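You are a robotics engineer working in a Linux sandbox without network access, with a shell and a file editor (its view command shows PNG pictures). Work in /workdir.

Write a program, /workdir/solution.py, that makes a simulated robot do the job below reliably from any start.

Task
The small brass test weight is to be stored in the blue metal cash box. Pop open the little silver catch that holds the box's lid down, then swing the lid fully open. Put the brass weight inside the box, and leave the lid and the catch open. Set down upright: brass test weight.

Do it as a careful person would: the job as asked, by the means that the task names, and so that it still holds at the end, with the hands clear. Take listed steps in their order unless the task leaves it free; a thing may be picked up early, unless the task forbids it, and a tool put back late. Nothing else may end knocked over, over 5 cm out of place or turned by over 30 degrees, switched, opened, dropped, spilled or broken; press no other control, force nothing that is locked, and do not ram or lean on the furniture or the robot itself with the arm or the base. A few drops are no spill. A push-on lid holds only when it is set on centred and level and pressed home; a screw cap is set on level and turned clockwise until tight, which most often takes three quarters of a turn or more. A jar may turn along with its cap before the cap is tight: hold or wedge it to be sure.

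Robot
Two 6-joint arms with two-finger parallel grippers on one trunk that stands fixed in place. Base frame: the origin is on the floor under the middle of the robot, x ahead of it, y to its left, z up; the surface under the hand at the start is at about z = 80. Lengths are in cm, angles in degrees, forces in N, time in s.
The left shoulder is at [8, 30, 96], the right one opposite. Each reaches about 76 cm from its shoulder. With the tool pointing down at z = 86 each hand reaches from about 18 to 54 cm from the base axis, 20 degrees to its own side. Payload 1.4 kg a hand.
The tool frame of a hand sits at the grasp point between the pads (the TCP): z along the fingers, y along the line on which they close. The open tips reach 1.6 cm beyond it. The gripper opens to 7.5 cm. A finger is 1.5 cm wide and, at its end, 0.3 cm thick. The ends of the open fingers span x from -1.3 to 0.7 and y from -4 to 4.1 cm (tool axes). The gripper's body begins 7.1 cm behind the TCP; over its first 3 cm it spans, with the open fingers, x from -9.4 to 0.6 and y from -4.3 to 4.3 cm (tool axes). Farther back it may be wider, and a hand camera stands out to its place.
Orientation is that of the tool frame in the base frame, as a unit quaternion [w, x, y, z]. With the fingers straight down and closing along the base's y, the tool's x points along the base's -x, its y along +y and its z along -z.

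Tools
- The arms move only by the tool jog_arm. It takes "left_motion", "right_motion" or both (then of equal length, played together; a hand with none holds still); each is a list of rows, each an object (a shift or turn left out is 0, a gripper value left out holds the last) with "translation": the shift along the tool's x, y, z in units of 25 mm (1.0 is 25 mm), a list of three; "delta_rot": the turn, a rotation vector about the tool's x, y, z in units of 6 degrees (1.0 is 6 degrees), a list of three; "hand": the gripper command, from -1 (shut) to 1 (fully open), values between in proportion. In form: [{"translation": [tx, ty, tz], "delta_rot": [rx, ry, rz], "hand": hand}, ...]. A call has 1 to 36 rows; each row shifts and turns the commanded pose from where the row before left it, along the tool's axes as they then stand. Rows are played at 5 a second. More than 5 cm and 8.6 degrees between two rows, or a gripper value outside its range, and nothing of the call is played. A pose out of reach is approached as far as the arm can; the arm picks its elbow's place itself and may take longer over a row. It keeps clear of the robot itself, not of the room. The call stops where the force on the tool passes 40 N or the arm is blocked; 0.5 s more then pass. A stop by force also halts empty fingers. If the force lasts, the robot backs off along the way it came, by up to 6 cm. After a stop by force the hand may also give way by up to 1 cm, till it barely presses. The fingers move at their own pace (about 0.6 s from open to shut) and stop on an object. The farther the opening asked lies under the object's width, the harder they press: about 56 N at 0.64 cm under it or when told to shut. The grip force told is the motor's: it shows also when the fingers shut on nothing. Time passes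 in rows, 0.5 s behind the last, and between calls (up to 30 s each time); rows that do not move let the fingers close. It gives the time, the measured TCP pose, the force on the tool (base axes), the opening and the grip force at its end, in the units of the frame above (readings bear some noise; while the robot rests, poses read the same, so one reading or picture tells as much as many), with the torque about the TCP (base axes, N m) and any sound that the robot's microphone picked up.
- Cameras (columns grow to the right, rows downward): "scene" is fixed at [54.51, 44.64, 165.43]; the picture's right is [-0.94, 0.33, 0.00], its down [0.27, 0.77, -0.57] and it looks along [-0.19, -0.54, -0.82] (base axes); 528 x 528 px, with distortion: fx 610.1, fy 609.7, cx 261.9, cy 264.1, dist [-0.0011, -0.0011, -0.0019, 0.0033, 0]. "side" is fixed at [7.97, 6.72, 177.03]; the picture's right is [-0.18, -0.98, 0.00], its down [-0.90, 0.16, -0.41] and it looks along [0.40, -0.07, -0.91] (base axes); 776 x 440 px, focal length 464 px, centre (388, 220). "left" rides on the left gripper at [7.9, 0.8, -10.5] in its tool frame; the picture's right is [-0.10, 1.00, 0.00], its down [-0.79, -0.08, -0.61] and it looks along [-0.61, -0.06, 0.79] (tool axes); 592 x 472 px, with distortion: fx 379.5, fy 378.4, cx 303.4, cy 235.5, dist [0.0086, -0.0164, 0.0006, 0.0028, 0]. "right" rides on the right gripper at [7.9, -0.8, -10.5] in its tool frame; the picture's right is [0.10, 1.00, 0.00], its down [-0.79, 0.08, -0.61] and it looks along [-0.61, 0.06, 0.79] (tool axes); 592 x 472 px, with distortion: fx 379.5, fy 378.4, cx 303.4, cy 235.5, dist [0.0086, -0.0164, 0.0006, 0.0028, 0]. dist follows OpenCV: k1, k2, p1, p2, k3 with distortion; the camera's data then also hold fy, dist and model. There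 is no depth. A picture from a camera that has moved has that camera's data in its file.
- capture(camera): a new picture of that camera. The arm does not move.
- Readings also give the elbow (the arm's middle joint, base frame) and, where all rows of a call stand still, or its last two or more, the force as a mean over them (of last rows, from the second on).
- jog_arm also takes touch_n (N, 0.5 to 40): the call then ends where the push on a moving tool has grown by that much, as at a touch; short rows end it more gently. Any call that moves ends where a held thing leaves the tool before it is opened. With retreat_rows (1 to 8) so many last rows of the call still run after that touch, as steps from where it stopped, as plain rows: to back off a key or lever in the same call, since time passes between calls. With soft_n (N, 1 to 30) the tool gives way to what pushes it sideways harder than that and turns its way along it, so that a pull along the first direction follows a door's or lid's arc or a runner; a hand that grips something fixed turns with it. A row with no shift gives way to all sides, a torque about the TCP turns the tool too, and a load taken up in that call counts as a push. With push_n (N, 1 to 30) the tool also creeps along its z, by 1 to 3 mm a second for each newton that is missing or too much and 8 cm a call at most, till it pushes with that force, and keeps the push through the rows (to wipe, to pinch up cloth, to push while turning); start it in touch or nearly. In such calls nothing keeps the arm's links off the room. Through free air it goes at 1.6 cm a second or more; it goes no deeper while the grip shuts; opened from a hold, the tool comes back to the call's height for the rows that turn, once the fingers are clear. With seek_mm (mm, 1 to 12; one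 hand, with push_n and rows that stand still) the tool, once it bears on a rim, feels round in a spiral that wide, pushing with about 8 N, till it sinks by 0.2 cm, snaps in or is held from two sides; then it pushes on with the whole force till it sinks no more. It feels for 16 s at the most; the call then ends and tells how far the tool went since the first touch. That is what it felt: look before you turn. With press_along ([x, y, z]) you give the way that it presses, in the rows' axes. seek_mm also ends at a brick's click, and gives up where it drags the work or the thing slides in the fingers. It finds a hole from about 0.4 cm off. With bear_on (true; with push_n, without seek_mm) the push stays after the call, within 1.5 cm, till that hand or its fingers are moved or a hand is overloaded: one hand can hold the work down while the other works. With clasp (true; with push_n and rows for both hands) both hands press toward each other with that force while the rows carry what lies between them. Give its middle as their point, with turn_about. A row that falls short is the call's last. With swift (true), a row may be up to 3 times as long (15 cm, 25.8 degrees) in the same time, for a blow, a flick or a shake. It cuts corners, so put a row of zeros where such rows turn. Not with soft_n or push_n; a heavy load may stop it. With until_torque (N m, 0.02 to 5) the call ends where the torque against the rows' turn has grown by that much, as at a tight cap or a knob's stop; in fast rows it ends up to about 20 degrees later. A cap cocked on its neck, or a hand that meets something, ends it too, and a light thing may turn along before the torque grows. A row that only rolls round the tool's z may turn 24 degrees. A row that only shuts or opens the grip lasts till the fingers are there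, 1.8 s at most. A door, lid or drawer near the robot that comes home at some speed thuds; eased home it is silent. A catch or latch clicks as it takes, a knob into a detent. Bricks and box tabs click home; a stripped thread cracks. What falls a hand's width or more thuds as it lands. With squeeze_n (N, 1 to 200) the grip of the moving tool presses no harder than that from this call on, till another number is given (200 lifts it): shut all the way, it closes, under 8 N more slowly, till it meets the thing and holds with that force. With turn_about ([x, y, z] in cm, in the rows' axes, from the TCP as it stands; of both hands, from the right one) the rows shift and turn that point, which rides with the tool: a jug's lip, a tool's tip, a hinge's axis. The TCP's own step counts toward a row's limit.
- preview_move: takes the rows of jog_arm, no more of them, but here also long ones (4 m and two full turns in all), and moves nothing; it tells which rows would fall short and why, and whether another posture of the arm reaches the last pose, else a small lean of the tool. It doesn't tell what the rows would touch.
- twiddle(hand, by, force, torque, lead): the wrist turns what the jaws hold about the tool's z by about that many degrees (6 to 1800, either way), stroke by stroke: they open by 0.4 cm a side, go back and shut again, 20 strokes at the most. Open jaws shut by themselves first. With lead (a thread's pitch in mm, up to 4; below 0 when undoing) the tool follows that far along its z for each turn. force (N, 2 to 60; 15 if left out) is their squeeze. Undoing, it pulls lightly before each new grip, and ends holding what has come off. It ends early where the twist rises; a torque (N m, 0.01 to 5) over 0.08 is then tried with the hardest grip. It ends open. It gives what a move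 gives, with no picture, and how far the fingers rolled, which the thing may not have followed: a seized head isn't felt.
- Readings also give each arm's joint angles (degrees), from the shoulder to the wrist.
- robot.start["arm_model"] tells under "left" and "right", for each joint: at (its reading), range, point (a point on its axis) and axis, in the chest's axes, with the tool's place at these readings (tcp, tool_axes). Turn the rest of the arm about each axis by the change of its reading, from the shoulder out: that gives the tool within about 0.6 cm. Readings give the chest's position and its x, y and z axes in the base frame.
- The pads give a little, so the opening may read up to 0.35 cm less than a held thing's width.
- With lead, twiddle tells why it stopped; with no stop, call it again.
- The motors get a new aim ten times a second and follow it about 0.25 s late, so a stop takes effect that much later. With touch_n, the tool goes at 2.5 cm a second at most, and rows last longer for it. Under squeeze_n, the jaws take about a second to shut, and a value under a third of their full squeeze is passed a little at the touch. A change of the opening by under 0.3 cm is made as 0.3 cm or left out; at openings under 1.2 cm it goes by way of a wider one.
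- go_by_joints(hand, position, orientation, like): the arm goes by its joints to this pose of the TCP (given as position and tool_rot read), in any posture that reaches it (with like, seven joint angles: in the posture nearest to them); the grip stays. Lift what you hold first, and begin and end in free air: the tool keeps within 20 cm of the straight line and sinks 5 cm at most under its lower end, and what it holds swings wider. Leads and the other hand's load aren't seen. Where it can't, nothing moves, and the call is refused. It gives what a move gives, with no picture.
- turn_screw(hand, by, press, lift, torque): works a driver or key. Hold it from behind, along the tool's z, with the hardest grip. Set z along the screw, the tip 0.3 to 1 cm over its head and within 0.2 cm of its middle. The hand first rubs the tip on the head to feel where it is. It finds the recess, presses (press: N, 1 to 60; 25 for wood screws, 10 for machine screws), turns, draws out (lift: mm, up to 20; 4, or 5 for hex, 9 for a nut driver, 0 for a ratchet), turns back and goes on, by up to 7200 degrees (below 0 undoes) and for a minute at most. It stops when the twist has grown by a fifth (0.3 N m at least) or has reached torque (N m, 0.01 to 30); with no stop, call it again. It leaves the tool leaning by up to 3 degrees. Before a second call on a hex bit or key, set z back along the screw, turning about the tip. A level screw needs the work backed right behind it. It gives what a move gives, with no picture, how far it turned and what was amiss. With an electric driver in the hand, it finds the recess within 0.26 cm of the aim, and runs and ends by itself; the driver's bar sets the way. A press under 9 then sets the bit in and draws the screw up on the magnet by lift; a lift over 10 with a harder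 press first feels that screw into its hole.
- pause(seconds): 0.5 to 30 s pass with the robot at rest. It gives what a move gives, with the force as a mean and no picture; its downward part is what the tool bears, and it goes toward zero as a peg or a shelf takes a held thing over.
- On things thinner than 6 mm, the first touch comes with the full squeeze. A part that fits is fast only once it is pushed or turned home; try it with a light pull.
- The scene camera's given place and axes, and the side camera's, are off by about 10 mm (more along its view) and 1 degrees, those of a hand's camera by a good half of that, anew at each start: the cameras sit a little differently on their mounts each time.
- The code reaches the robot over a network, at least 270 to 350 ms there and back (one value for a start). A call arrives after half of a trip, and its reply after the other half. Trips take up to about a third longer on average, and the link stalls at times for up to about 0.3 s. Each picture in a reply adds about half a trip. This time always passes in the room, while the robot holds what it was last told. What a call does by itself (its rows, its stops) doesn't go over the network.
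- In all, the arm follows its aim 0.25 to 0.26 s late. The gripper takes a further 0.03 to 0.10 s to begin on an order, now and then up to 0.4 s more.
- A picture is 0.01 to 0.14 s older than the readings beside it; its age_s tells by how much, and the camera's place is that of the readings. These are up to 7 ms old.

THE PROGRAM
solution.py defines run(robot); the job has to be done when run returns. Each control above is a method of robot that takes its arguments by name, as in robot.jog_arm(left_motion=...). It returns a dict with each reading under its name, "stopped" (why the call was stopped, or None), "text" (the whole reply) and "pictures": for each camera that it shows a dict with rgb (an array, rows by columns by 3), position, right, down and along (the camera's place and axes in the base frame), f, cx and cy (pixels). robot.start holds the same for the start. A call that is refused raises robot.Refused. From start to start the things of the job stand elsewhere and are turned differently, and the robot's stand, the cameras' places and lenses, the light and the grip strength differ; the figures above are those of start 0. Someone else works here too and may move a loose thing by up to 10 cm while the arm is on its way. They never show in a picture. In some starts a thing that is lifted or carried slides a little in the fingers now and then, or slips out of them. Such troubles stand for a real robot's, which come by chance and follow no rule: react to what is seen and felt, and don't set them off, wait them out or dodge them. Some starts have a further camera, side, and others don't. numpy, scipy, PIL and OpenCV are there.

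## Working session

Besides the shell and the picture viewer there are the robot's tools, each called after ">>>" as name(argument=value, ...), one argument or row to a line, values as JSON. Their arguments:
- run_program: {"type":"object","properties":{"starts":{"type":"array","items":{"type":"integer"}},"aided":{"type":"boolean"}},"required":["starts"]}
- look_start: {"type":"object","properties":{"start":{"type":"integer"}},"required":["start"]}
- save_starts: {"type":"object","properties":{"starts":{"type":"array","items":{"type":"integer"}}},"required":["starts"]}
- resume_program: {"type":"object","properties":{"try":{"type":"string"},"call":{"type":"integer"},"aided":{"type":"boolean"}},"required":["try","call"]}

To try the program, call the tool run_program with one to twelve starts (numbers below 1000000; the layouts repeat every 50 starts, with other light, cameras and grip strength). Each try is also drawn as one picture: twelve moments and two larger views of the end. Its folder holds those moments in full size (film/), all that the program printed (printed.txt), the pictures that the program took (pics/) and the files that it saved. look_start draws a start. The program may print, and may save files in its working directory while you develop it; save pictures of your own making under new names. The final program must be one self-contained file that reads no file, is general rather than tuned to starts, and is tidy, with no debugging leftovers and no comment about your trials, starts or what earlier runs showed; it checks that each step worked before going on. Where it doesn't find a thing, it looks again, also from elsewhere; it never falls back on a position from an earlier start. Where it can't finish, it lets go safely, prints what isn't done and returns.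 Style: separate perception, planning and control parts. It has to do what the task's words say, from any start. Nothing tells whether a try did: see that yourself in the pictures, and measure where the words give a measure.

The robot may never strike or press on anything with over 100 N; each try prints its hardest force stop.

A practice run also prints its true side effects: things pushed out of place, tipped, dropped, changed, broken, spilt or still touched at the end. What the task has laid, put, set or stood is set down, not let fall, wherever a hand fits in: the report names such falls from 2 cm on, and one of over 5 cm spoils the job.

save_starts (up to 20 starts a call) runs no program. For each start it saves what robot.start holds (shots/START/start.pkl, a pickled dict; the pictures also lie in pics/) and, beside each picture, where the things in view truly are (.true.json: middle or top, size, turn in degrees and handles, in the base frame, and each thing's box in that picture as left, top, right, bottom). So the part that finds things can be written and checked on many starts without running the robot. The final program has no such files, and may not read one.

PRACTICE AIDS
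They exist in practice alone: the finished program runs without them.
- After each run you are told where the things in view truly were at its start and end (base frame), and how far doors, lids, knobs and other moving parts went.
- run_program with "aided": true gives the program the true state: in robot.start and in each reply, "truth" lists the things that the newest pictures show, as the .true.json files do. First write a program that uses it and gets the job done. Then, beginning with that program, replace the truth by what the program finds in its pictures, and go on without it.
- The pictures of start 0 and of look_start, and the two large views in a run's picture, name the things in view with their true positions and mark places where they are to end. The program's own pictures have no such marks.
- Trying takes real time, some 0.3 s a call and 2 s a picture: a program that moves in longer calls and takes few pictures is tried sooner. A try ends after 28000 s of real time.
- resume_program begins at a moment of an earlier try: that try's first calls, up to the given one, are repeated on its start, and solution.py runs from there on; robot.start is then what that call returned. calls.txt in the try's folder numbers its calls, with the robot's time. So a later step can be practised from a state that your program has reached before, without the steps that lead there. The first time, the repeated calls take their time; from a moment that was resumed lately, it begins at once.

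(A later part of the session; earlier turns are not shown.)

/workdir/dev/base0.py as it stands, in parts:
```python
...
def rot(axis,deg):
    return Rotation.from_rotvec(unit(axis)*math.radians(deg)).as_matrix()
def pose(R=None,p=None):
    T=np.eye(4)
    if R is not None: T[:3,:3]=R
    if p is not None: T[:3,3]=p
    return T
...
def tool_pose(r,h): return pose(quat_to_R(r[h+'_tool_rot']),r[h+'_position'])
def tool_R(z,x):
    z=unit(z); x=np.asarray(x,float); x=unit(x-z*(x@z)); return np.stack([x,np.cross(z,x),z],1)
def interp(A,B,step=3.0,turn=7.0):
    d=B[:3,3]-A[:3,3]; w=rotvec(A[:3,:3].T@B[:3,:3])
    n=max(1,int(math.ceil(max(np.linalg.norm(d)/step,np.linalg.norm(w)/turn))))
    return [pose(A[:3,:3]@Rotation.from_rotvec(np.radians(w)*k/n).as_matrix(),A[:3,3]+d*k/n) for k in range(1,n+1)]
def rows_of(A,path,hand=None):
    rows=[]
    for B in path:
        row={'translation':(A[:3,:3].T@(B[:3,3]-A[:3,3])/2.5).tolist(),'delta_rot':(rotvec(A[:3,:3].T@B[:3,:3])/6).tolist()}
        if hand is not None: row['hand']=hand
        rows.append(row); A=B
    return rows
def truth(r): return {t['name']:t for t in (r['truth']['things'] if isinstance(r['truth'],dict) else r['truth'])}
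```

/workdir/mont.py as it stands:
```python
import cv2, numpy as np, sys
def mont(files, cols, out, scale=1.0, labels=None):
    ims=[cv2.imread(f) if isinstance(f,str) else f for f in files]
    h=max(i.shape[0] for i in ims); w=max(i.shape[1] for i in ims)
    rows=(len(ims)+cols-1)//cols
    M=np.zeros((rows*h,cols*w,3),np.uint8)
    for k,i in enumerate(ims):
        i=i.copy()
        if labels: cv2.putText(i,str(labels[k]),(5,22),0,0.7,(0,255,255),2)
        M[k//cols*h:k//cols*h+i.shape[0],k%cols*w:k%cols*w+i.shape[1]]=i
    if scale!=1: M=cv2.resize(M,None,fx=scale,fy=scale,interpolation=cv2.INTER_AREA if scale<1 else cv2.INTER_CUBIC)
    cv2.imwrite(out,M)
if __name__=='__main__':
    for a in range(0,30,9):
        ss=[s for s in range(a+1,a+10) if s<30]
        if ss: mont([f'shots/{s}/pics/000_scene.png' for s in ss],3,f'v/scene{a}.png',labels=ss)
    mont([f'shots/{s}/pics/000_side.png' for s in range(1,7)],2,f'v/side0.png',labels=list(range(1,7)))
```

View /workdir/v/a.png

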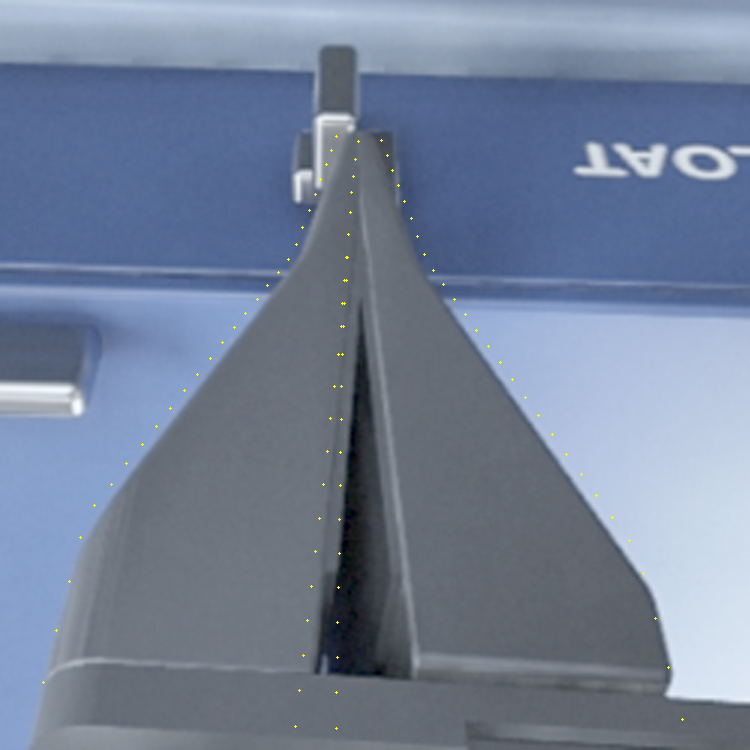

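```bash
cd /workdir; cat > dev/e2.py <<'E'
def run(robot):
    r=robot.start; h='right'
    B=pose(rot([0,0,1],-88.8),np.array([44.6,-3.2,80])-[-0.13,0.29,0])
    Bi=np.linalg.inv(B)
    st={'aim':tool_pose(r,h),'r':r}
    def show(tag,r):
        T=Bi@tool_pose(r,h); A=Bi@st['aim']; t=truth(r) if 'truth' in r else {}
        g=lambda n,k:t.get(n,{}).get(k)
        print(tag,'tip',np.round((T@[0,0,1.55,1])[:3],2),'err',np.round(T[:3,3]-A[:3,3],2),'F',np.round(Bi[:3,:3]@r[h+'_wrist_force'],0),'w',r[h+'_width'],r['stopped'] or '','catch',g('float box catch','now'),'lid',g('float box lid','now'),g('float box','centre'),g('float box','yaw'),[l for l in r['text'].split('\n') if 'sound' in l or 'hear' in l])
    def go(tag,T,hand=None,step=3,quiet=False,**kw):
        path=interp(st['aim'],T,step) if T.ndim==2 else list(T)
        rows=rows_of(st['aim'],path,hand); r=robot.jog_arm(right_motion=rows,**kw); st['aim']=path[-1]; st['r']=r
        if not quiet: show(tag,r)
        return r
    def tip(R,p): return B@pose(R,np.array(p)-R@[0,0,1.55])
    def settle(T,n=2):
        for k in range(n):
            M=tool_pose(st['r'],h); A=st['aim'].copy(); A[:3,3]+=T[:3,3]-M[:3,3]; go(' settle',A)
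    def shift(tag,d,**kw):
        A=st['aim'].copy(); A[:3,3]+=B[:3,:3]@d; return go(tag,A,**kw)
    go('up',pose(st['aim'][:3,:3],[36,-25,96]))
    R=tool_R([0,0.5,-1],[0,-1,0])
    go('over',tip(R,[2.5,-8.7,12]),-1)
    T=tip(R,[2,-8.7,8.3]); go('down',T); settle(T,3)
    for k in range(7): shift('push',[-0.5,0,0])
    robot.capture(camera='right')
    shift('up',[0,0,2]); shift('left',[-1.3,0,0])
    for k in range(10): shift('down',[-0.05,0,-0.5])
    robot.capture(camera='right')
    shift('up',[0,0,6]); robot.capture(camera='right')
    R=tool_R([0,0,-1],[1,0,0])
    go('over',tip(R,[6.5,-7,14]),-0.3)
    T=tip(R,[6.5,-7,8.5]); go('down',T); settle(T,2)
    robot.capture(camera='right')
    go('grip',st['aim'],-1)
    G=st['aim']
    def L(a): return B@pose(p=[0,8,7.8])@pose(rot([1,0,0],-a))@pose(p=[0,-8,-7.8])@Bi
    for a0,a1 in [(0,5),(5,10),(10,20),(20,30)]:
        go('lift',np.array([L(a)@G for a in np.linspace(a0,a1,4)[1:]]))
    robot.capture(camera='scene'); robot.capture(camera='side')
    go('open',st['aim'],0.3); 
    for k in range(2): go('wait',st['aim'])
    robot.capture(camera='scene')
E
cat dev/base0.py dev/e2.py > solution.py
```

```text
(no output)
```

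>>> run_program(
  starts=[0],
  aided=true,
)

```text
start 0: the program ran to its end; ended at 51 s after 45 calls; force stops 0; side effects: none; picture: runs/005_start0/film.png
truly, at the start (base frame, cm): float box catch middle [35.6, -3.1, 85.5], turned to 0.0 degrees (shut 0.0, open 80.0); float box lid middle [44.4, -3.4, 87.9], turned to -0.0 degrees (shut 0.0, open 105.0); brass test weight middle [58.6, 17.6, 83.0], turned -93.0 degrees; float box middle [44.6, -3.2, 83.7], turned -89.0 degrees; print key middle [71.5, 33.0, 85.8], slid to -0.0 (shut 0.0, open 0.4); onion key middle [71.5, 39.4, 85.8], slid to -0.0 (shut 0.0, open 0.4); scale power switch middle [73.8, 25.8, 85.8], turned to -9.0 degrees (shut 9.0, open -9.0); lime key middle [71.5, 44.0, 85.8], slid to -0.0 (shut 0.0, open 0.4); tare key middle [75.9, 34.0, 85.8], slid to -0.0 (shut 0.0, open 0.4); avocado key middle [71.5, 48.6, 85.8], slid to -0.0 (shut 0.0, open 0.4); label printer middle [74.6, 17.1, 83.6], turned -90.0 degrees; chilli key middle [75.9, 39.4, 85.8], slid to -0.0 (shut 0.0, open 0.4); cucumber key middle [75.9, 44.0, 85.8], slid to -0.0 (shut 0.0, open 0.4); tomato key middle [75.9, 48.6, 85.8], slid to -0.0 (shut 0.0, open 0.4); label roll lid middle [79.5, 17.1, 87.6], turned to -0.0 degrees (shut 0.0, open 105.0)
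truly, at the end (base frame, cm): float box catch middle [35.5, -2.5, 85.4], turned to 12.9 degrees (shut 0.0, open 80.0); float box lid middle [44.2, -3.3, 87.9], turned to -0.0 degrees (shut 0.0, open 105.0); brass test weight middle [58.6, 17.6, 83.0], turned -93.0 degrees; float box middle [44.5, -3.1, 83.7], turned -91.0 degrees; print key middle [71.5, 33.0, 85.8], slid to -0.0 (shut 0.0, open 0.4); onion key middle [71.5, 39.4, 85.8], slid to -0.0 (shut 0.0, open 0.4); scale power switch middle [73.8, 25.8, 85.8], turned to -9.0 degrees (shut 9.0, open -9.0); lime key middle [71.5, 44.0, 85.8], slid to -0.0 (shut 0.0, open 0.4); tare key middle [75.9, 34.0, 85.8], slid to -0.0 (shut 0.0, open 0.4); avocado key middle [71.5, 48.6, 85.8], slid to -0.0 (shut 0.0, open 0.4); label printer middle [74.6, 17.1, 83.6], turned -90.0 degrees; chilli key middle [75.9, 39.4, 85.8], slid to -0.0 (shut 0.0, open 0.4); cucumber key middle [75.9, 44.0, 85.8], slid to -0.0 (shut 0.0, open 0.4); tomato key middle [75.9, 48.6, 85.8], slid to -0.0 (shut 0.0, open 0.4); label roll lid middle [79.5, 17.1, 87.6], turned to -0.0 degrees (shut 0.0, open 105.0); bruised tomato middle [80.5, -0.2, 83.0], turned -90.0 degrees
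truly, parts that move: float box catch turns from 0 (shut) to 80 (open) degrees: 0 at the start, 0 to 12.9 on the way, 12.9 at the end; float box lid turns from 0 (shut) to 105 (open) degrees: -0 at the start, -0 to 0.4 on the way, -0 at the end; print key slides from 0 (shut) to 4 (open) mm: -0 at the start, -0 to -0 on the way, -0 at the end; onion key slides from 0 (shut) to 4 (open) mm: -0 at the start, -0 to -0 on the way, -0 at the end; scale power switch turns from 9 (shut) to -9 (open) degrees: -9 at the start, -9 to -9 on the way, -9 at the end; lime key slides from 0 (shut) to 4 (open) mm: -0 at the start, -0 to -0 on the way, -0 at the end; tare key slides from 0 (shut) to 4 (open) mm: -0 at the start, -0 to -0 on the way, -0 at the end; avocado key slides from 0 (shut) to 4 (open) mm: -0 at the start, -0 to -0 on the way, -0 at the end
d -0.0 [44.6, -3.2, 83.7] -89.0 []
down tip [-2.86 -8.45  8.65] err [0.08 0.15 0.51] F [-0. -0.  2.] w 0.0  catch 12.1 lid -0.0 [44.6, -3.2, 83.7] -89.0 []
down tip [-2.98 -8.43  8.13] err [0.01 0.17 0.49] F [0. 1. 2.] w 0.0  catch 12.1 lid -0.0 [44.6, -3.2, 83.7] -89.0 []
down tip [-3.01 -8.4   8.  ] err [0.03 0.2  0.86] F [-1.  1.  5.] w 0.0  catch 12.1 lid -0.0 [44.6, -3.2, 83.7] -89.0 []
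down tip [-3.03 -8.41  7.97] err [0.06 0.18 1.33] F [-1.  0.  6.] w 0.0  catch 12.1 lid -0.0 [44.6, -3.2, 83.7] -89.0 []
down tip [-2.98 -8.38  7.96] err [0.15 0.2  1.81] F [-2. -0.  9.] w 0.0  catch 12.1 lid -0.0 [44.6, -3.2, 83.7] -89.0 []
down tip [-2.98 -8.38  7.91] err [0.2  0.19 2.26] F [ 4. -4. 12.] w 0.0  catch 12.1 lid -0.0 [44.6, -3.2, 83.7] -89.0 []
down tip [-2.97 -8.32  7.89] err [0.26 0.25 2.74] F [-0. -1. 14.] w 0.0  catch 12.1 lid -0.0 [44.6, -3.2, 83.7] -89.0 []
up tip [-3.07 -8.47 10.63] err [ 0.15  0.14 -0.5 ] F [ 1. -1. -2.] w 0.0  catch 12.1 lid -0.0 [44.6, -3.2, 83.7] -89.0 []
over tip [ 6.37 -7.14 14.14] err [-0.13 -0.15  0.14] F [ 1. -2. -0.] w 2.59  catch 12.1 lid -0.0 [44.6, -3.2, 83.7] -89.0 []
down tip [ 6.23 -6.93  8.94] err [-0.26  0.06  0.44] F [-1.  0.  3.] w 2.59  catch 12.1 lid -0.0 [44.6, -3.2, 83.7] -89.0 []
 settle tip [ 6.57 -7.03  8.39] err [-0.19  0.02  0.33] F [0. 1. 1.] w 2.59  catch 12.1 lid -0.0 [44.6, -3.2, 83.7] -89.0 []
 settle tip [ 6.57 -7.04  8.39] err [-0.12 -0.03  0.22] F [ 1. -2.  0.] w 2.59  catch 12.1 lid -0.0 [44.6, -3.2, 83.7] -89.0 []
grip tip [ 6.48 -7.04  8.34] err [-0.21 -0.02  0.17] F [-0. -1.  0.] w 0.79  catch 12.1 lid -0.0 [44.5, -3.2, 83.7] -90.0 []
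lift tip [ 6.45 -6.89  9.14] err [-0.23  0.03 -0.33] F [ 6. -9. -4.] w 0.79  catch 12.1 lid 0.4 [44.6, -3.2, 84.1] -90.0 []
lift tip [ 6.31 -6.37 10.29] err [-0.38  0.32 -0.48] F [ 4. -7. -5.] w 0.79  catch 12.2 lid 0.4 [44.8, -3.1, 84.7] -91.0 []
lift tip [ 6.26 -6.13 10.74] err [-0.42 -0.39 -2.48] F [ 5. -8. -5.] w 0.79  catch 12.2 lid 0.4 [44.9, -3.1, 84.9] -91.0 []
lift tip [ 6.28 -6.12 10.76] err [-0.4  -1.79 -4.69] F [-2.  1. -3.] w 0.79  catch 12.2 lid 0.4 [44.9, -3.1, 84.9] -91.0 []
open tip [ 6.57 -6.71 11.02] err [-0.12 -2.34 -4.43] F [ 2. -3. -1.] w 4.93  catch 12.9 lid -0.0 [44.5, -3.1, 83.7] -91.0 []
wait tip [ 6.57 -6.71 11.02] err [-0.12 -2.34 -4.43] F [ 1. -3. -3.] w 4.93  catch 12.9 lid -0.0 [44.5, -3.1, 83.7] -91.0 []
wait tip [ 6.57 -6.71 11.02] err [-0.12 -2.34 -4.43] F [ 2. -5. -2.] w 4.93  catch 12.9 lid -0.0 [44.5, -3.1, 83.7] -91.0 []
```

```bash
cd /workdir; head -20 runs/005_start0/printed.txt | cut -c1-150; python3 -c "
from mont import mont; import glob
f=sorted(glob.glob('runs/005_start0/pics/*right.png'))
mont(f[1:5],2,'v/a.png',0.8)"
```

```text
up tip [21.43 -9.29 13.96] err [ 0.12 -0.08 -0.49] F [ 0. -2. -3.] w 7.49  catch 0.0 lid -0.0 [44.6, -3.2, 83.7] -89.0 []
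over tip [ 2.49 -8.76 12.22] err [ 0.   -0.06  0.22] F [ 3. -2.  0.] w 0.0  catch 0.0 lid -0.0 [44.6, -3.2, 83.7] -89.0 []
down tip [ 1.85 -8.64  8.74] err [-0.14  0.05  0.43] F [-2.  2.  2.] w 0.0  catch 0.0 lid -0.0 [44.6, -3.2, 83.7] -89.0 []
 settle tip [ 2.02 -8.78  8.18] err [-0.1  -0.03  0.32] F [-0.  0.  2.] w 0.0  catch 0.0 lid -0.0 [44.6, -3.2, 83.7] -89.0 []
 settle tip [ 2.02 -8.76  8.15] err [-0.07 -0.09  0.17] F [ 2. -1. -0.] w 0.0  catch 0.0 lid -0.0 [44.6, -3.2, 83.7] -89.0 []
 settle tip [ 2.03 -8.75  8.16] err [-0.03 -0.14  0.03] F [ 3. -2. -0.] w 0.0  catch 0.0 lid -0.0 [44.6, -3.2, 83.7] -89.0 []
push tip [ 1.7  -8.69  8.12] err [ 0.14 -0.09 -0.01] F [ 3. -2. -1.] w 0.0  catch 0.0 lid -0.0 [44.6, -3.2, 83.7] -89.0 []
push tip [ 1.15 -8.66  8.11] err [ 0.09 -0.05 -0.02] F [ 4. -4. -1.] w 0.0  catch 0.0 lid -0.0 [44.6, -3.2, 83.7] -89.0 []
push tip [ 0.84 -8.66  8.11] err [ 0.27 -0.05 -0.02] F [ 4. -3. -0.] w 0.0  catch 0.7 lid -0.0 [44.6, -3.2, 83.7] -89.0 []
push tip [ 0.49 -8.67  8.2 ] err [ 0.41 -0.06  0.07] F [ 5. -3. -1.] w 0.0  catch 5.5 lid -0.0 [44.6, -3.2, 83.7] -89.0 []
push tip [ 0.38 -8.67  8.21] err [ 0.78 -0.06  0.08] F [ 6. -4.  0.] w 0.0  catch 7.0 lid -0.0 [44.6, -3.2, 83.7] -89.0 []
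push tip [ 0.32 -8.71  8.22] err [ 1.2  -0.1   0.09] F [ 8. -4. -1.] w 0.0  catch 7.2 lid -0.0 [44.6, -3.2, 83.7] -89.0 []
push tip [ 0.28 -8.71  8.22] err [ 1.64 -0.09  0.09] F [ 7. -3. -0.] w 0.0  catch 7.4 lid -0.0 [44.6, -3.2, 83.7] -89.0 []
up tip [-0.9  -8.69  9.6 ] err [ 0.5  -0.08 -0.53] F [ 2. -0. -2.] w 0.0  catch 12.1 lid -0.0 [44.6, -3.2, 83.7] -89.0 []
left tip [-2.62 -8.52 10.34] err [0.13 0.07 0.2 ] F [ 4. -4. -2.] w 0.0  catch 12.1 lid -0.0 [44.6, -3.2, 83.7] -89.0 []
down tip [-2.7  -8.47 10.09] err [0.09 0.13 0.45] F [-0.  2.  2.] w 0.0  catch 12.1 lid -0.0 [44.6, -3.2, 83.7] -89.0 []
down tip [-2.8  -8.39  9.6 ] err [0.04 0.21 0.46] F [0. 1. 2.] w 0.0  catch 12.1 lid -0.0 [44.6, -3.2, 83.7] -89.0 []
down tip [-2.82 -8.38  9.12] err [0.07 0.22 0.48] F [-0.  1.  3.] w 0.0  catch 12.1 lid -0.0 [44.6, -3.2, 83.7] -89.0 []
down tip [-2.86 -8.45  8.65] err [0.08 0.15 0.51] F [-0. -0.  2.] w 0.0  catch 12.1 lid -0.0 [44.6, -3.2, 83.7] -89.0 []
down tip [-2.98 -8.43  8.13] err [0.01 0.17 0.49] F [0. 1. 2.] w 0.0  catch 12.1 lid -0.0 [44.6, -3.2, 83.7] -89.0 []
```

View /workdir/v/a.png

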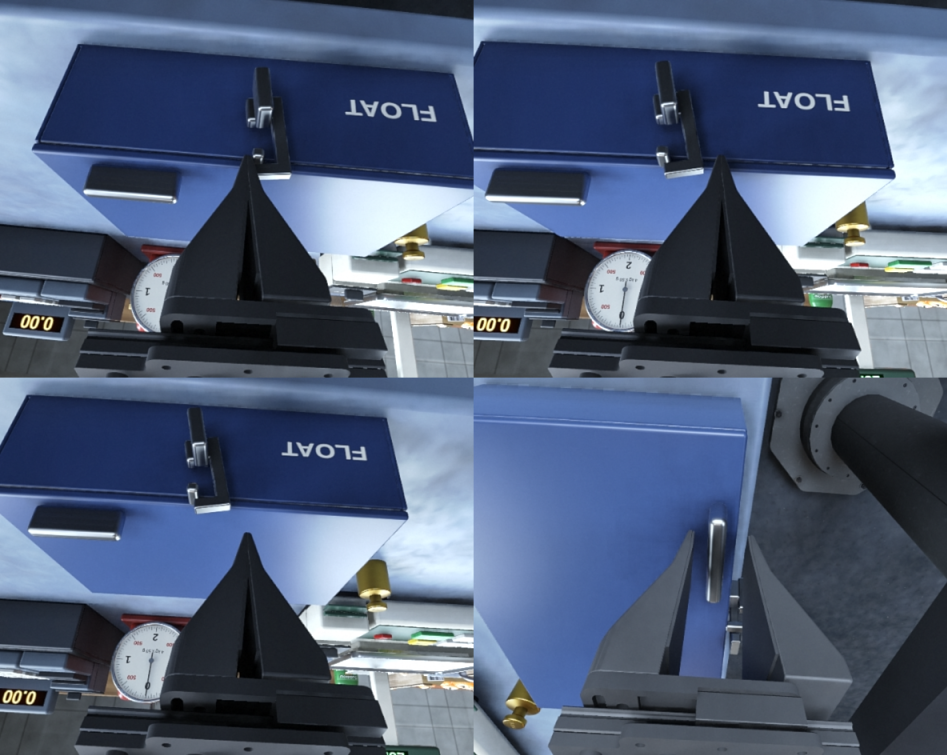

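```bash
cd /workdir; python3 - <<'E'
s=open('dev/e2.py').read()
a=s.index("    R=tool_R([0,0.5,-1]")
s=s[:a]+'''    R=tool_R([0,0.5,-1],[0,-1,0])
    go('over',tip(R,[0,-8.5,12]),-1)
    T=tip(R,[0,-8.5,9.6]); go('down',T); settle(T,1)
    shift('press',[0,0,-1.4])
    for k in range(4): shift('drag',[-0.5,0,-0.05*k])
    robot.capture(camera='right')
    shift('up',[0,0,2]); shift('right',[0.4,-0.7,0]); shift('down',[0,0,-1.7])
    for k in range(7): shift('down',[-0.4+0.04*k,0,-0.4])
    robot.capture(camera='right')
    shift('up',[0,-1,7]); robot.capture(camera='right')
    R=tool_R([0,0.5,-1],[0,-1,0])
    go('over',tip(R,[6.5,-7,14]),0.7)
    T=B@pose(R,[6.5,-7.3,10.1]); go('down',T); settle(T,2)
    robot.capture(camera='right')
    go('grip',st['aim'],-1,squeeze_n=15)
    G=st['aim']
    def L(a): return B@pose(p=[0,8,7.8])@pose(rot([1,0,0],-a))@pose(p=[0,-8,-7.8])@Bi
    def P(a): return pose(G[:3,:3],(L(a)@G)[:3,3])
    for a0,a1 in [(0,5),(5,10),(10,20),(20,30),(30,45)]:
        go('lift',np.array([P(a) for a in np.linspace(a0,a1,4)[1:]]))
    robot.capture(camera='right'); robot.capture(camera='side')
    go('open',st['aim'],0.7); 
    for k in range(2): go('wait',st['aim'])
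    robot.capture(camera='scene')
'''
s=s.replace("print(tag,'tip'","print(tag,'tip'").replace(",g('float box','centre'),g('float box','yaw')",",*g('float box','centre')[:2],g('float box','yaw')")
open('dev/e3.py','w').write(s)
E
cat dev/base0.py dev/e3.py > solution.py
```

```text
(no output)
```

>>> run_program(
  starts=[0],
  aided=true,
)

```text
start 0: the program ran to its end; ended at 45 s after 40 calls; force stops 0; side effects: none; picture: runs/006_start0/film.png
truly, at the start (base frame, cm): float box catch middle [35.6, -3.1, 85.5], turned to 0.0 degrees (shut 0.0, open 80.0); float box lid middle [44.4, -3.4, 87.9], turned to -0.0 degrees (shut 0.0, open 105.0); brass test weight middle [58.6, 17.6, 83.0], turned -93.0 degrees; float box middle [44.6, -3.2, 83.7], turned -89.0 degrees; print key middle [71.5, 33.0, 85.8], slid to -0.0 (shut 0.0, open 0.4); onion key middle [71.5, 39.4, 85.8], slid to -0.0 (shut 0.0, open 0.4); scale power switch middle [73.8, 25.8, 85.8], turned to -9.0 degrees (shut 9.0, open -9.0); lime key middle [71.5, 44.0, 85.8], slid to -0.0 (shut 0.0, open 0.4); tare key middle [75.9, 34.0, 85.8], slid to -0.0 (shut 0.0, open 0.4); avocado key middle [71.5, 48.6, 85.8], slid to -0.0 (shut 0.0, open 0.4); label printer middle [74.6, 17.1, 83.6], turned -90.0 degrees; chilli key middle [75.9, 39.4, 85.8], slid to -0.0 (shut 0.0, open 0.4); cucumber key middle [75.9, 44.0, 85.8], slid to -0.0 (shut 0.0, open 0.4); tomato key middle [75.9, 48.6, 85.8], slid to -0.0 (shut 0.0, open 0.4); label roll lid middle [79.5, 17.1, 87.6], turned to -0.0 degrees (shut 0.0, open 105.0)
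truly, at the end (base frame, cm): float box catch middle [35.0, -3.5, 84.8], turned to 71.6 degrees (shut 0.0, open 80.0); float box lid middle [43.8, -3.9, 87.9], turned to -0.0 degrees (shut 0.0, open 105.0); brass test weight middle [58.6, 17.6, 83.0], turned -93.0 degrees; float box top [44.0, -3.6, 80.3], turned -87.0 degrees; float box middle [44.0, -3.6, 83.7], turned -87.0 degrees; print key middle [71.5, 33.0, 85.8], slid to -0.0 (shut 0.0, open 0.4); onion key middle [71.5, 39.4, 85.8], slid to -0.0 (shut 0.0, open 0.4); scale power switch middle [73.8, 25.8, 85.8], turned to -9.0 degrees (shut 9.0, open -9.0); lime key middle [71.5, 44.0, 85.8], slid to -0.0 (shut 0.0, open 0.4); tare key middle [75.9, 34.0, 85.8], slid to -0.0 (shut 0.0, open 0.4); avocado key middle [71.5, 48.6, 85.8], slid to -0.0 (shut 0.0, open 0.4); label printer middle [74.6, 17.1, 83.6], turned -90.0 degrees; chilli key middle [75.9, 39.4, 85.8], slid to -0.0 (shut 0.0, open 0.4); cucumber key middle [75.9, 44.0, 85.8], slid to -0.0 (shut 0.0, open 0.4); tomato key middle [75.9, 48.6, 85.8], slid to -0.0 (shut 0.0, open 0.4); label roll lid middle [79.5, 17.1, 87.6], turned to -0.0 degrees (shut 0.0, open 105.0)
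truly, parts that move: float box catch turns from 0 (shut) to 80 (open) degrees: 0 at the start, 0 to 71.6 on the way, 71.6 at the end; float box lid turns from 0 (shut) to 105 (open) degrees: -0 at the start, -0 to 38.5 on the way, -0 at the end; print key slides from 0 (shut) to 4 (open) mm: -0 at the start, -0 to -0 on the way, -0 at the end; onion key slides from 0 (shut) to 4 (open) mm: -0 at the start, -0 to -0 on the way, -0 at the end; scale power switch turns from 9 (shut) to -9 (open) degrees: -9 at the start, -9 to -9 on the way, -9 at the end; lime key slides from 0 (shut) to 4 (open) mm: -0 at the start, -0 to -0 on the way, -0 at the end; tare key slides from 0 (shut) to 4 (open) mm: -0 at the start, -0 to -0 on the way, -0 at the end; avocado key slides from 0 (shut) to 4 (open) mm: -0 at the start, -0 to -0 on the way, -0 at the end
0. 0. 2.] w 0.0  catch 37.8 lid -0.0 44.6 -3.2 -89.0 []
down tip [-1.52 -9.25  7.62] err [ 0.33 -0.08  0.32] F [ 2. -1.  1.] w 0.0  catch 38.4 lid -0.0 44.6 -3.2 -89.0 []
down tip [-1.77 -9.26  7.06] err [ 0.44 -0.09  0.16] F [ 4. -2. -1.] w 0.0  catch 43.8 lid -0.0 44.6 -3.2 -89.0 []
down tip [-2.07 -9.28  6.64] err [ 0.46 -0.11  0.14] F [ 2. -1.  2.] w 0.0  catch 50.3 lid -0.0 44.6 -3.2 -89.0 []
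down tip [-2.29 -9.34  6.17] err [ 0.51 -0.17  0.07] F [ 3. -2.  0.] w 0.0  catch 55.9 lid -0.0 44.6 -3.2 -89.0 []
down tip [-2.56 -9.34  5.8 ] err [ 0.49 -0.17  0.1 ] F [ 4. -2.  0.] w 0.0  catch 62.7 lid -0.0 44.6 -3.2 -89.0 []
down tip [-2.73 -9.33  5.44] err [ 0.52 -0.16  0.14] F [ 2. -3.  0.] w 0.0  catch 67.9 lid -0.0 44.6 -3.2 -89.0 []
down tip [-2.85 -9.34  5.17] err [ 0.55 -0.16  0.27] F [ 5. -2.  1.] w 0.0  catch 71.6 lid -0.0 44.6 -3.2 -89.0 []
up tip [ -3.31 -10.16  11.21] err [ 0.1   0.02 -0.69] F [ 2.  1. -2.] w 0.0  catch 71.6 lid -0.0 44.6 -3.2 -89.0 []
over tip [ 6.34 -7.   13.79] err [-0.18  0.01 -0.21] F [-4.  5.  2.] w 6.41  catch 71.6 lid -0.0 44.6 -3.2 -89.0 []
down tip [ 6.32 -6.55  9.26] err [-0.18  0.04  0.54] F [-1.  1.  3.] w 6.41  catch 71.6 lid -0.0 44.6 -3.2 -89.0 []
 settle tip [ 6.51 -6.61  8.64] err [-0.17  0.02  0.46] F [-3.  2.  3.] w 6.41  catch 71.6 lid -0.0 44.6 -3.2 -89.0 []
 settle tip [ 6.52 -6.63  8.6 ] err [-0.15 -0.02  0.34] F [-0. -1.  2.] w 6.41  catch 71.6 lid -0.0 44.6 -3.2 -89.0 []
grip tip [ 6.58 -6.62  8.44] err [-0.09 -0.    0.18] F [-2.  1.  3.] w 5.04  catch 71.6 lid -0.0 44.6 -3.2 -89.0 []
lift tip [ 6.63 -6.64  8.84] err [-0.04 -0.23 -0.74] F [-1. -1. -3.] w 5.0  catch 71.6 lid 1.3 44.5 -3.3 -89.0 []
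lift tip [ 6.87 -6.56 10.05] err [ 0.18 -0.46 -0.82] F [ 1. -3. -3.] w 5.0  catch 71.6 lid 6.0 44.3 -3.4 -88.0 []
lift tip [ 7.16 -6.04 12.37] err [ 0.45 -0.93 -0.99] F [ 2. -5. -4.] w 5.04  catch 71.6 lid 15.2 44.0 -3.6 -87.0 []
lift tip [ 7.18 -4.96 14.59] err [ 0.46 -1.24 -1.04] F [-0. -3. -5.] w 5.04  catch 71.6 lid 24.5 44.0 -3.7 -87.0 []
lift tip [ 7.11 -2.66 17.52] err [ 0.39 -1.74 -0.98] F [ 2. -7. -4.] w 5.04  catch 71.6 lid 38.5 44.0 -3.7 -87.0 []
open tip [ 6.77 -1.47 18.06] err [ 0.08 -0.61 -0.47] F [ 4. -7. -4.] w 6.41  catch 71.6 lid -0.0 44.0 -3.6 -87.0 ['heard: thud']
wait tip [ 6.74 -1.33 18.21] err [ 0.06 -0.47 -0.32] F [ 1. -4. -1.] w 6.41  catch 71.6 lid -0.0 44.0 -3.6 -87.0 []
wait tip [ 6.74 -1.33 18.21] err [ 0.06 -0.47 -0.32] F [ 1. -2. -1.] w 6.41  catch 71.6 lid -0.0 44.0 -3.6 -87.0 []
```

```bash
cd /workdir; d=$(ls -d runs/*|tail -1); head -22 $d/printed.txt | cut -c1-130
```

```text
up tip [21.43 -9.29 13.96] err [ 0.12 -0.08 -0.49] F [ 0. -2. -3.] w 7.49  catch 0.0 lid -0.0 44.6 -3.2 -89.0 []
over tip [ 0.17 -8.88 12.06] err [ 0.17 -0.36  0.06] F [0. 0. 0.] w 0.0  catch 0.0 lid -0.0 44.6 -3.2 -89.0 []
down tip [-0.15 -8.53 10.09] err [-0.14 -0.04  0.49] F [1. 0. 2.] w 0.0  catch 0.0 lid -0.0 44.6 -3.2 -89.0 []
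 settle tip [-0.03 -8.54  9.54] err [-0.17 -0.07  0.44] F [-0.  0.  2.] w 0.0  catch 0.0 lid -0.0 44.6 -3.2 -89.0 []
press tip [-0.4  -8.38  9.04] err [-0.51  0.07  1.33] F [-4.  1.  8.] w 0.0  catch 5.4 lid -0.0 44.6 -3.2 -89.0 []
drag tip [-0.57 -8.5   9.03] err [-0.19 -0.05  1.32] F [ 3. -4.  5.] w 0.0  catch 6.0 lid -0.0 44.6 -3.2 -89.0 []
drag tip [-1.31 -8.44  8.88] err [-0.41  0.    1.22] F [ 3. -4.  2.] w 0.0  catch 17.6 lid -0.0 44.6 -3.2 -89.0 []
drag tip [-1.98 -8.41  8.59] err [-0.57  0.04  1.03] F [ 5. -6.  3.] w 0.0  catch 28.8 lid -0.0 44.6 -3.2 -89.0 []
drag tip [-2.54 -8.43  8.26] err [-0.64  0.03  0.85] F [ 3. -3.  1.] w 0.0  catch 37.9 lid -0.0 44.6 -3.2 -89.0 []
up tip [-1.91 -8.82  9.09] err [-0.05 -0.33 -0.31] F [ 2. -2. -2.] w 0.0  catch 37.8 lid -0.0 44.6 -3.2 -89.0 []
right tip [-1.58 -9.13  9.06] err [-0.13  0.05 -0.34] F [-4.  4.  0.] w 0.0  catch 37.8 lid -0.0 44.6 -3.2 -89.0 []
down tip [-1.5  -9.26  7.9 ] err [-0.04 -0.08  0.2 ] F [0. 0. 2.] w 0.0  catch 37.8 lid -0.0 44.6 -3.2 -89.0 []
down tip [-1.52 -9.25  7.62] err [ 0.33 -0.08  0.32] F [ 2. -1.  1.] w 0.0  catch 38.4 lid -0.0 44.6 -3.2 -89.0 []
down tip [-1.77 -9.26  7.06] err [ 0.44 -0.09  0.16] F [ 4. -2. -1.] w 0.0  catch 43.8 lid -0.0 44.6 -3.2 -89.0 []
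down tip [-2.07 -9.28  6.64] err [ 0.46 -0.11  0.14] F [ 2. -1.  2.] w 0.0  catch 50.3 lid -0.0 44.6 -3.2 -89.0 []
down tip [-2.29 -9.34  6.17] err [ 0.51 -0.17  0.07] F [ 3. -2.  0.] w 0.0  catch 55.9 lid -0.0 44.6 -3.2 -89.0 []
down tip [-2.56 -9.34  5.8 ] err [ 0.49 -0.17  0.1 ] F [ 4. -2.  0.] w 0.0  catch 62.7 lid -0.0 44.6 -3.2 -89.0 []
down tip [-2.73 -9.33  5.44] err [ 0.52 -0.16  0.14] F [ 2. -3.  0.] w 0.0  catch 67.9 lid -0.0 44.6 -3.2 -89.0 []
down tip [-2.85 -9.34  5.17] err [ 0.55 -0.16  0.27] F [ 5. -2.  1.] w 0.0  catch 71.6 lid -0.0 44.6 -3.2 -89.0 []
up tip [ -3.31 -10.16  11.21] err [ 0.1   0.02 -0.69] F [ 2.  1. -2.] w 0.0  catch 71.6 lid -0.0 44.6 -3.2 -89.0 []
over tip [ 6.34 -7.   13.79] err [-0.18  0.01 -0.21] F [-4.  5.  2.] w 6.41  catch 71.6 lid -0.0 44.6 -3.2 -89.0 []
down tip [ 6.32 -6.55  9.26] err [-0.18  0.04  0.54] F [-1.  1.  3.] w 6.41  catch 71.6 lid -0.0 44.6 -3.2 -89.0 []
```

```bash
cd /workdir; python3 - <<'E'
import json,glob,numpy as np
for s in range(38):
    T={}
    for f in glob.glob(f'/workdir/shots/{s}/pics/*.true.json'):
        for t in json.load(open(f))['things']: T[t['name']]=t
    p=T.get('label printer');b=T['float box'];w=T['brass test weight']
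    o=np.array(p['centre'][:2]) if p else np.zeros(2)
    print(s,p and (p['centre'][:2],p['yaw']),'box rel',(np.array(b['centre'][:2])-o).round(0),b['yaw'],'w rel',(np.array(w['centre'][:2])-o).round(0), end=' | ' if s%2==0 else '\n')
E
cat > dev/kin.py <<'E'
class Arm:
    """Kinematics of one arm, in the base frame. Joint vectors hold the six moving joints."""

    def __init__(self, start, side):
        model = start["arm_model"][side]
        chest = pose(np.array(start["chest axes"], float).T, start["chest position"])
        self.side = side
        self.limits = np.array(model["range"], float)[MOVING]
        axes = np.array(model["axis"], float)[MOVING] @ chest[:3, :3].T
        points = apply(chest, np.array(model["point"], float)[MOVING])
        tool = chest @ pose(np.array(model["tool_axes"], float).T, model["tcp"])
        for j in range(5, -1, -1):
            back = turn_about(points[j], axes[j], -model["at"][MOVING[j]])
            axes[j + 1:] = axes[j + 1:] @ back[:3, :3].T
            points[j + 1:] = apply(back, points[j + 1:])
            tool = back @ tool
        print(axes.round(3), points.round(2), tool.round(3))
E
python3 - <<'E'
import sys; sys.path.insert(0,'/workdir/dev')
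from base0 import *
MOVING=[0,1,3,4,5,6]
def apply(T,X): return X@T[:3,:3].T+T[:3,3]
def turn_about(p,a,d):
    R=rot(a,d); return pose(R,p-R@p)
exec(open('/workdir/dev/kin.py').read())
np.set_printoptions(suppress=True)
st=pickle.load(open('/workdir/shots/3/start.pkl','rb'))
Arm(st,'left');Arm(st,'right')
E
```

```text
0 ([74.6, 17.1], -90.0) box rel [-30. -20.] -89.0 w rel [-16.   0.] | 1 ([69.6, 27.1], -90.0) box rel [-15. -30.] -28.0 w rel [-21.   0.]
2 ([69.6, 22.1], -90.0) box rel [-27. -32.] -108.0 w rel [-15. -11.] | 3 ([74.6, 22.1], -90.0) box rel [-29. -26.] -84.0 w rel [-19.  10.]
4 ([79.6, 27.1], -90.0) box rel [-16. -25.] 11.0 w rel [-25.   6.] | 5 None box rel [61. -4.] 161.0 w rel [66. 11.]
6 ([79.6, 22.1], -90.0) box rel [-18. -22.] -48.0 w rel [-23.   0.] | 7 ([79.6, 22.1], -90.0) box rel [-27. -39.] -37.0 w rel [-37.  -4.]
8 ([69.6, 17.1], -90.0) box rel [-15. -37.] 56.0 w rel [-32. -11.] | 9 ([74.6, 22.1], -90.0) box rel [-20. -35.] 99.0 w rel [-35.   2.]
10 ([74.6, 22.1], -90.0) box rel [-16. -40.] 83.0 w rel [-31.   6.] | 11 ([74.6, 22.1], -90.0) box rel [-16. -30.] -157.0 w rel [-15. -13.]
12 None box rel [55. -7.] 82.0 w rel [47. 18.] | 13 ([74.6, 27.1], -90.0) box rel [-30. -23.] 11.0 w rel [-25.  11.]
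14 ([74.6, 17.1], -90.0) box rel [-21. -25.] -166.0 w rel [-33.   1.] | 15 ([74.6, 27.1], -90.0) box rel [-23. -36.] -62.0 w rel [-22.   4.]
16 ([79.6, 27.1], -90.0) box rel [-21. -38.] 55.0 w rel [-33.  -8.] | 17 ([79.6, 17.1], -90.0) box rel [-21. -30.] -124.0 w rel [-28.  -5.]
18 ([74.6, 27.1], -90.0) box rel [-28. -18.] -168.0 w rel [-28.   1.] | 19 ([74.6, 27.1], -90.0) box rel [-17. -36.] 130.0 w rel [-31.  -5.]
20 ([69.6, 27.1], -90.0) box rel [-23. -29.] -101.0 w rel [-23.  -6.] | 21 ([74.6, 22.1], -90.0) box rel [-18. -32.] 152.0 w rel [-24.  -6.]
22 ([79.6, 22.1], -90.0) box rel [-15. -33.] 155.0 w rel [-31.  -6.] | 23 ([69.6, 17.1], -90.0) box rel [-22. -34.] 163.0 w rel [-23.  -6.]
24 None box rel [ 61. -12.] 157.0 w rel [73.  5.] | 25 ([74.6, 12.1], -90.0) box rel [-17. -28.] 76.0 w rel [-31.  10.]
26 ([74.6, 17.1], -90.0) box rel [-16. -32.] 6.0 w rel [-32.  -0.] | 27 ([69.6, 17.1], -90.0) box rel [-19. -37.] 118.0 w rel [-33.   3.]
28 ([69.6, 22.1], -90.0) box rel [-27. -31.] -76.0 w rel [-30. -10.] | 29 ([74.6, 17.1], -90.0) box rel [-16. -30.] 110.0 w rel [-23.  -7.]
30 ([74.6, 17.1], -90.0) box rel [-25. -40.] 133.0 w rel [-21.  -5.] | 31 ([79.6, 17.1], -90.0) box rel [-26. -28.] 71.0 w rel [-31.  10.]
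32 ([74.6, 27.1], -90.0) box rel [-20. -32.] 7.0 w rel [-17.  -4.] | 33 None box rel [57. -7.] 94.0 w rel [64. 26.]
34 ([69.6, 22.1], -90.0) box rel [-21. -29.] 27.0 w rel [-21.  -7.] | 35 ([69.6, 22.1], -90.0) box rel [-16. -34.] -132.0 w rel [-19.  -8.]
36 ([79.6, 22.1], -90.0) box rel [-17. -23.] 52.0 w rel [-26.  12.] | 37 ([74.6, 22.1], -90.0) box rel [-25. -17.] -62.0 w rel [-19.   1.]
[[ 0.  0. -1.]
 [-0.  1.  0.]
 [-0.  1.  0.]
 [-0.  1. -0.]
 [-1. -0.  0.]
 [-0.  1.  0.]] [[  6.01  30.    91.91]
 [  8.01  30.    96.  ]
 [  8.01  30.   122.4 ]
 [  2.01  30.   146.89]
 [ -1.95  30.   154.3 ]
 [  2.01  26.48 154.3 ]] [[  1.      0.      0.      6.403]
 [  0.      0.     -1.     13.379]
 [ -0.      1.     -0.    154.304]
 [  0.      0.      0.      1.   ]]
[[ 0.  0.  1.]
 [ 0.  1.  0.]
 [ 0.  1.  0.]
 [ 0.  1. -0.]
 [ 1. -0. -0.]
 [ 0.  1.  0.]] [[  6.01 -30.    91.91]
 [  8.01 -30.    96.  ]
 [  8.01 -30.   122.4 ]
 [  2.02 -30.   146.9 ]
 [ -1.94 -30.   154.3 ]
 [  2.02 -26.46 154.3 ]] [[  1.     -0.      0.      6.418]
 [ -0.      0.      1.    -13.371]
 [ -0.     -1.      0.    154.303]
 [  0.      0.      0.      1.   ]]
```

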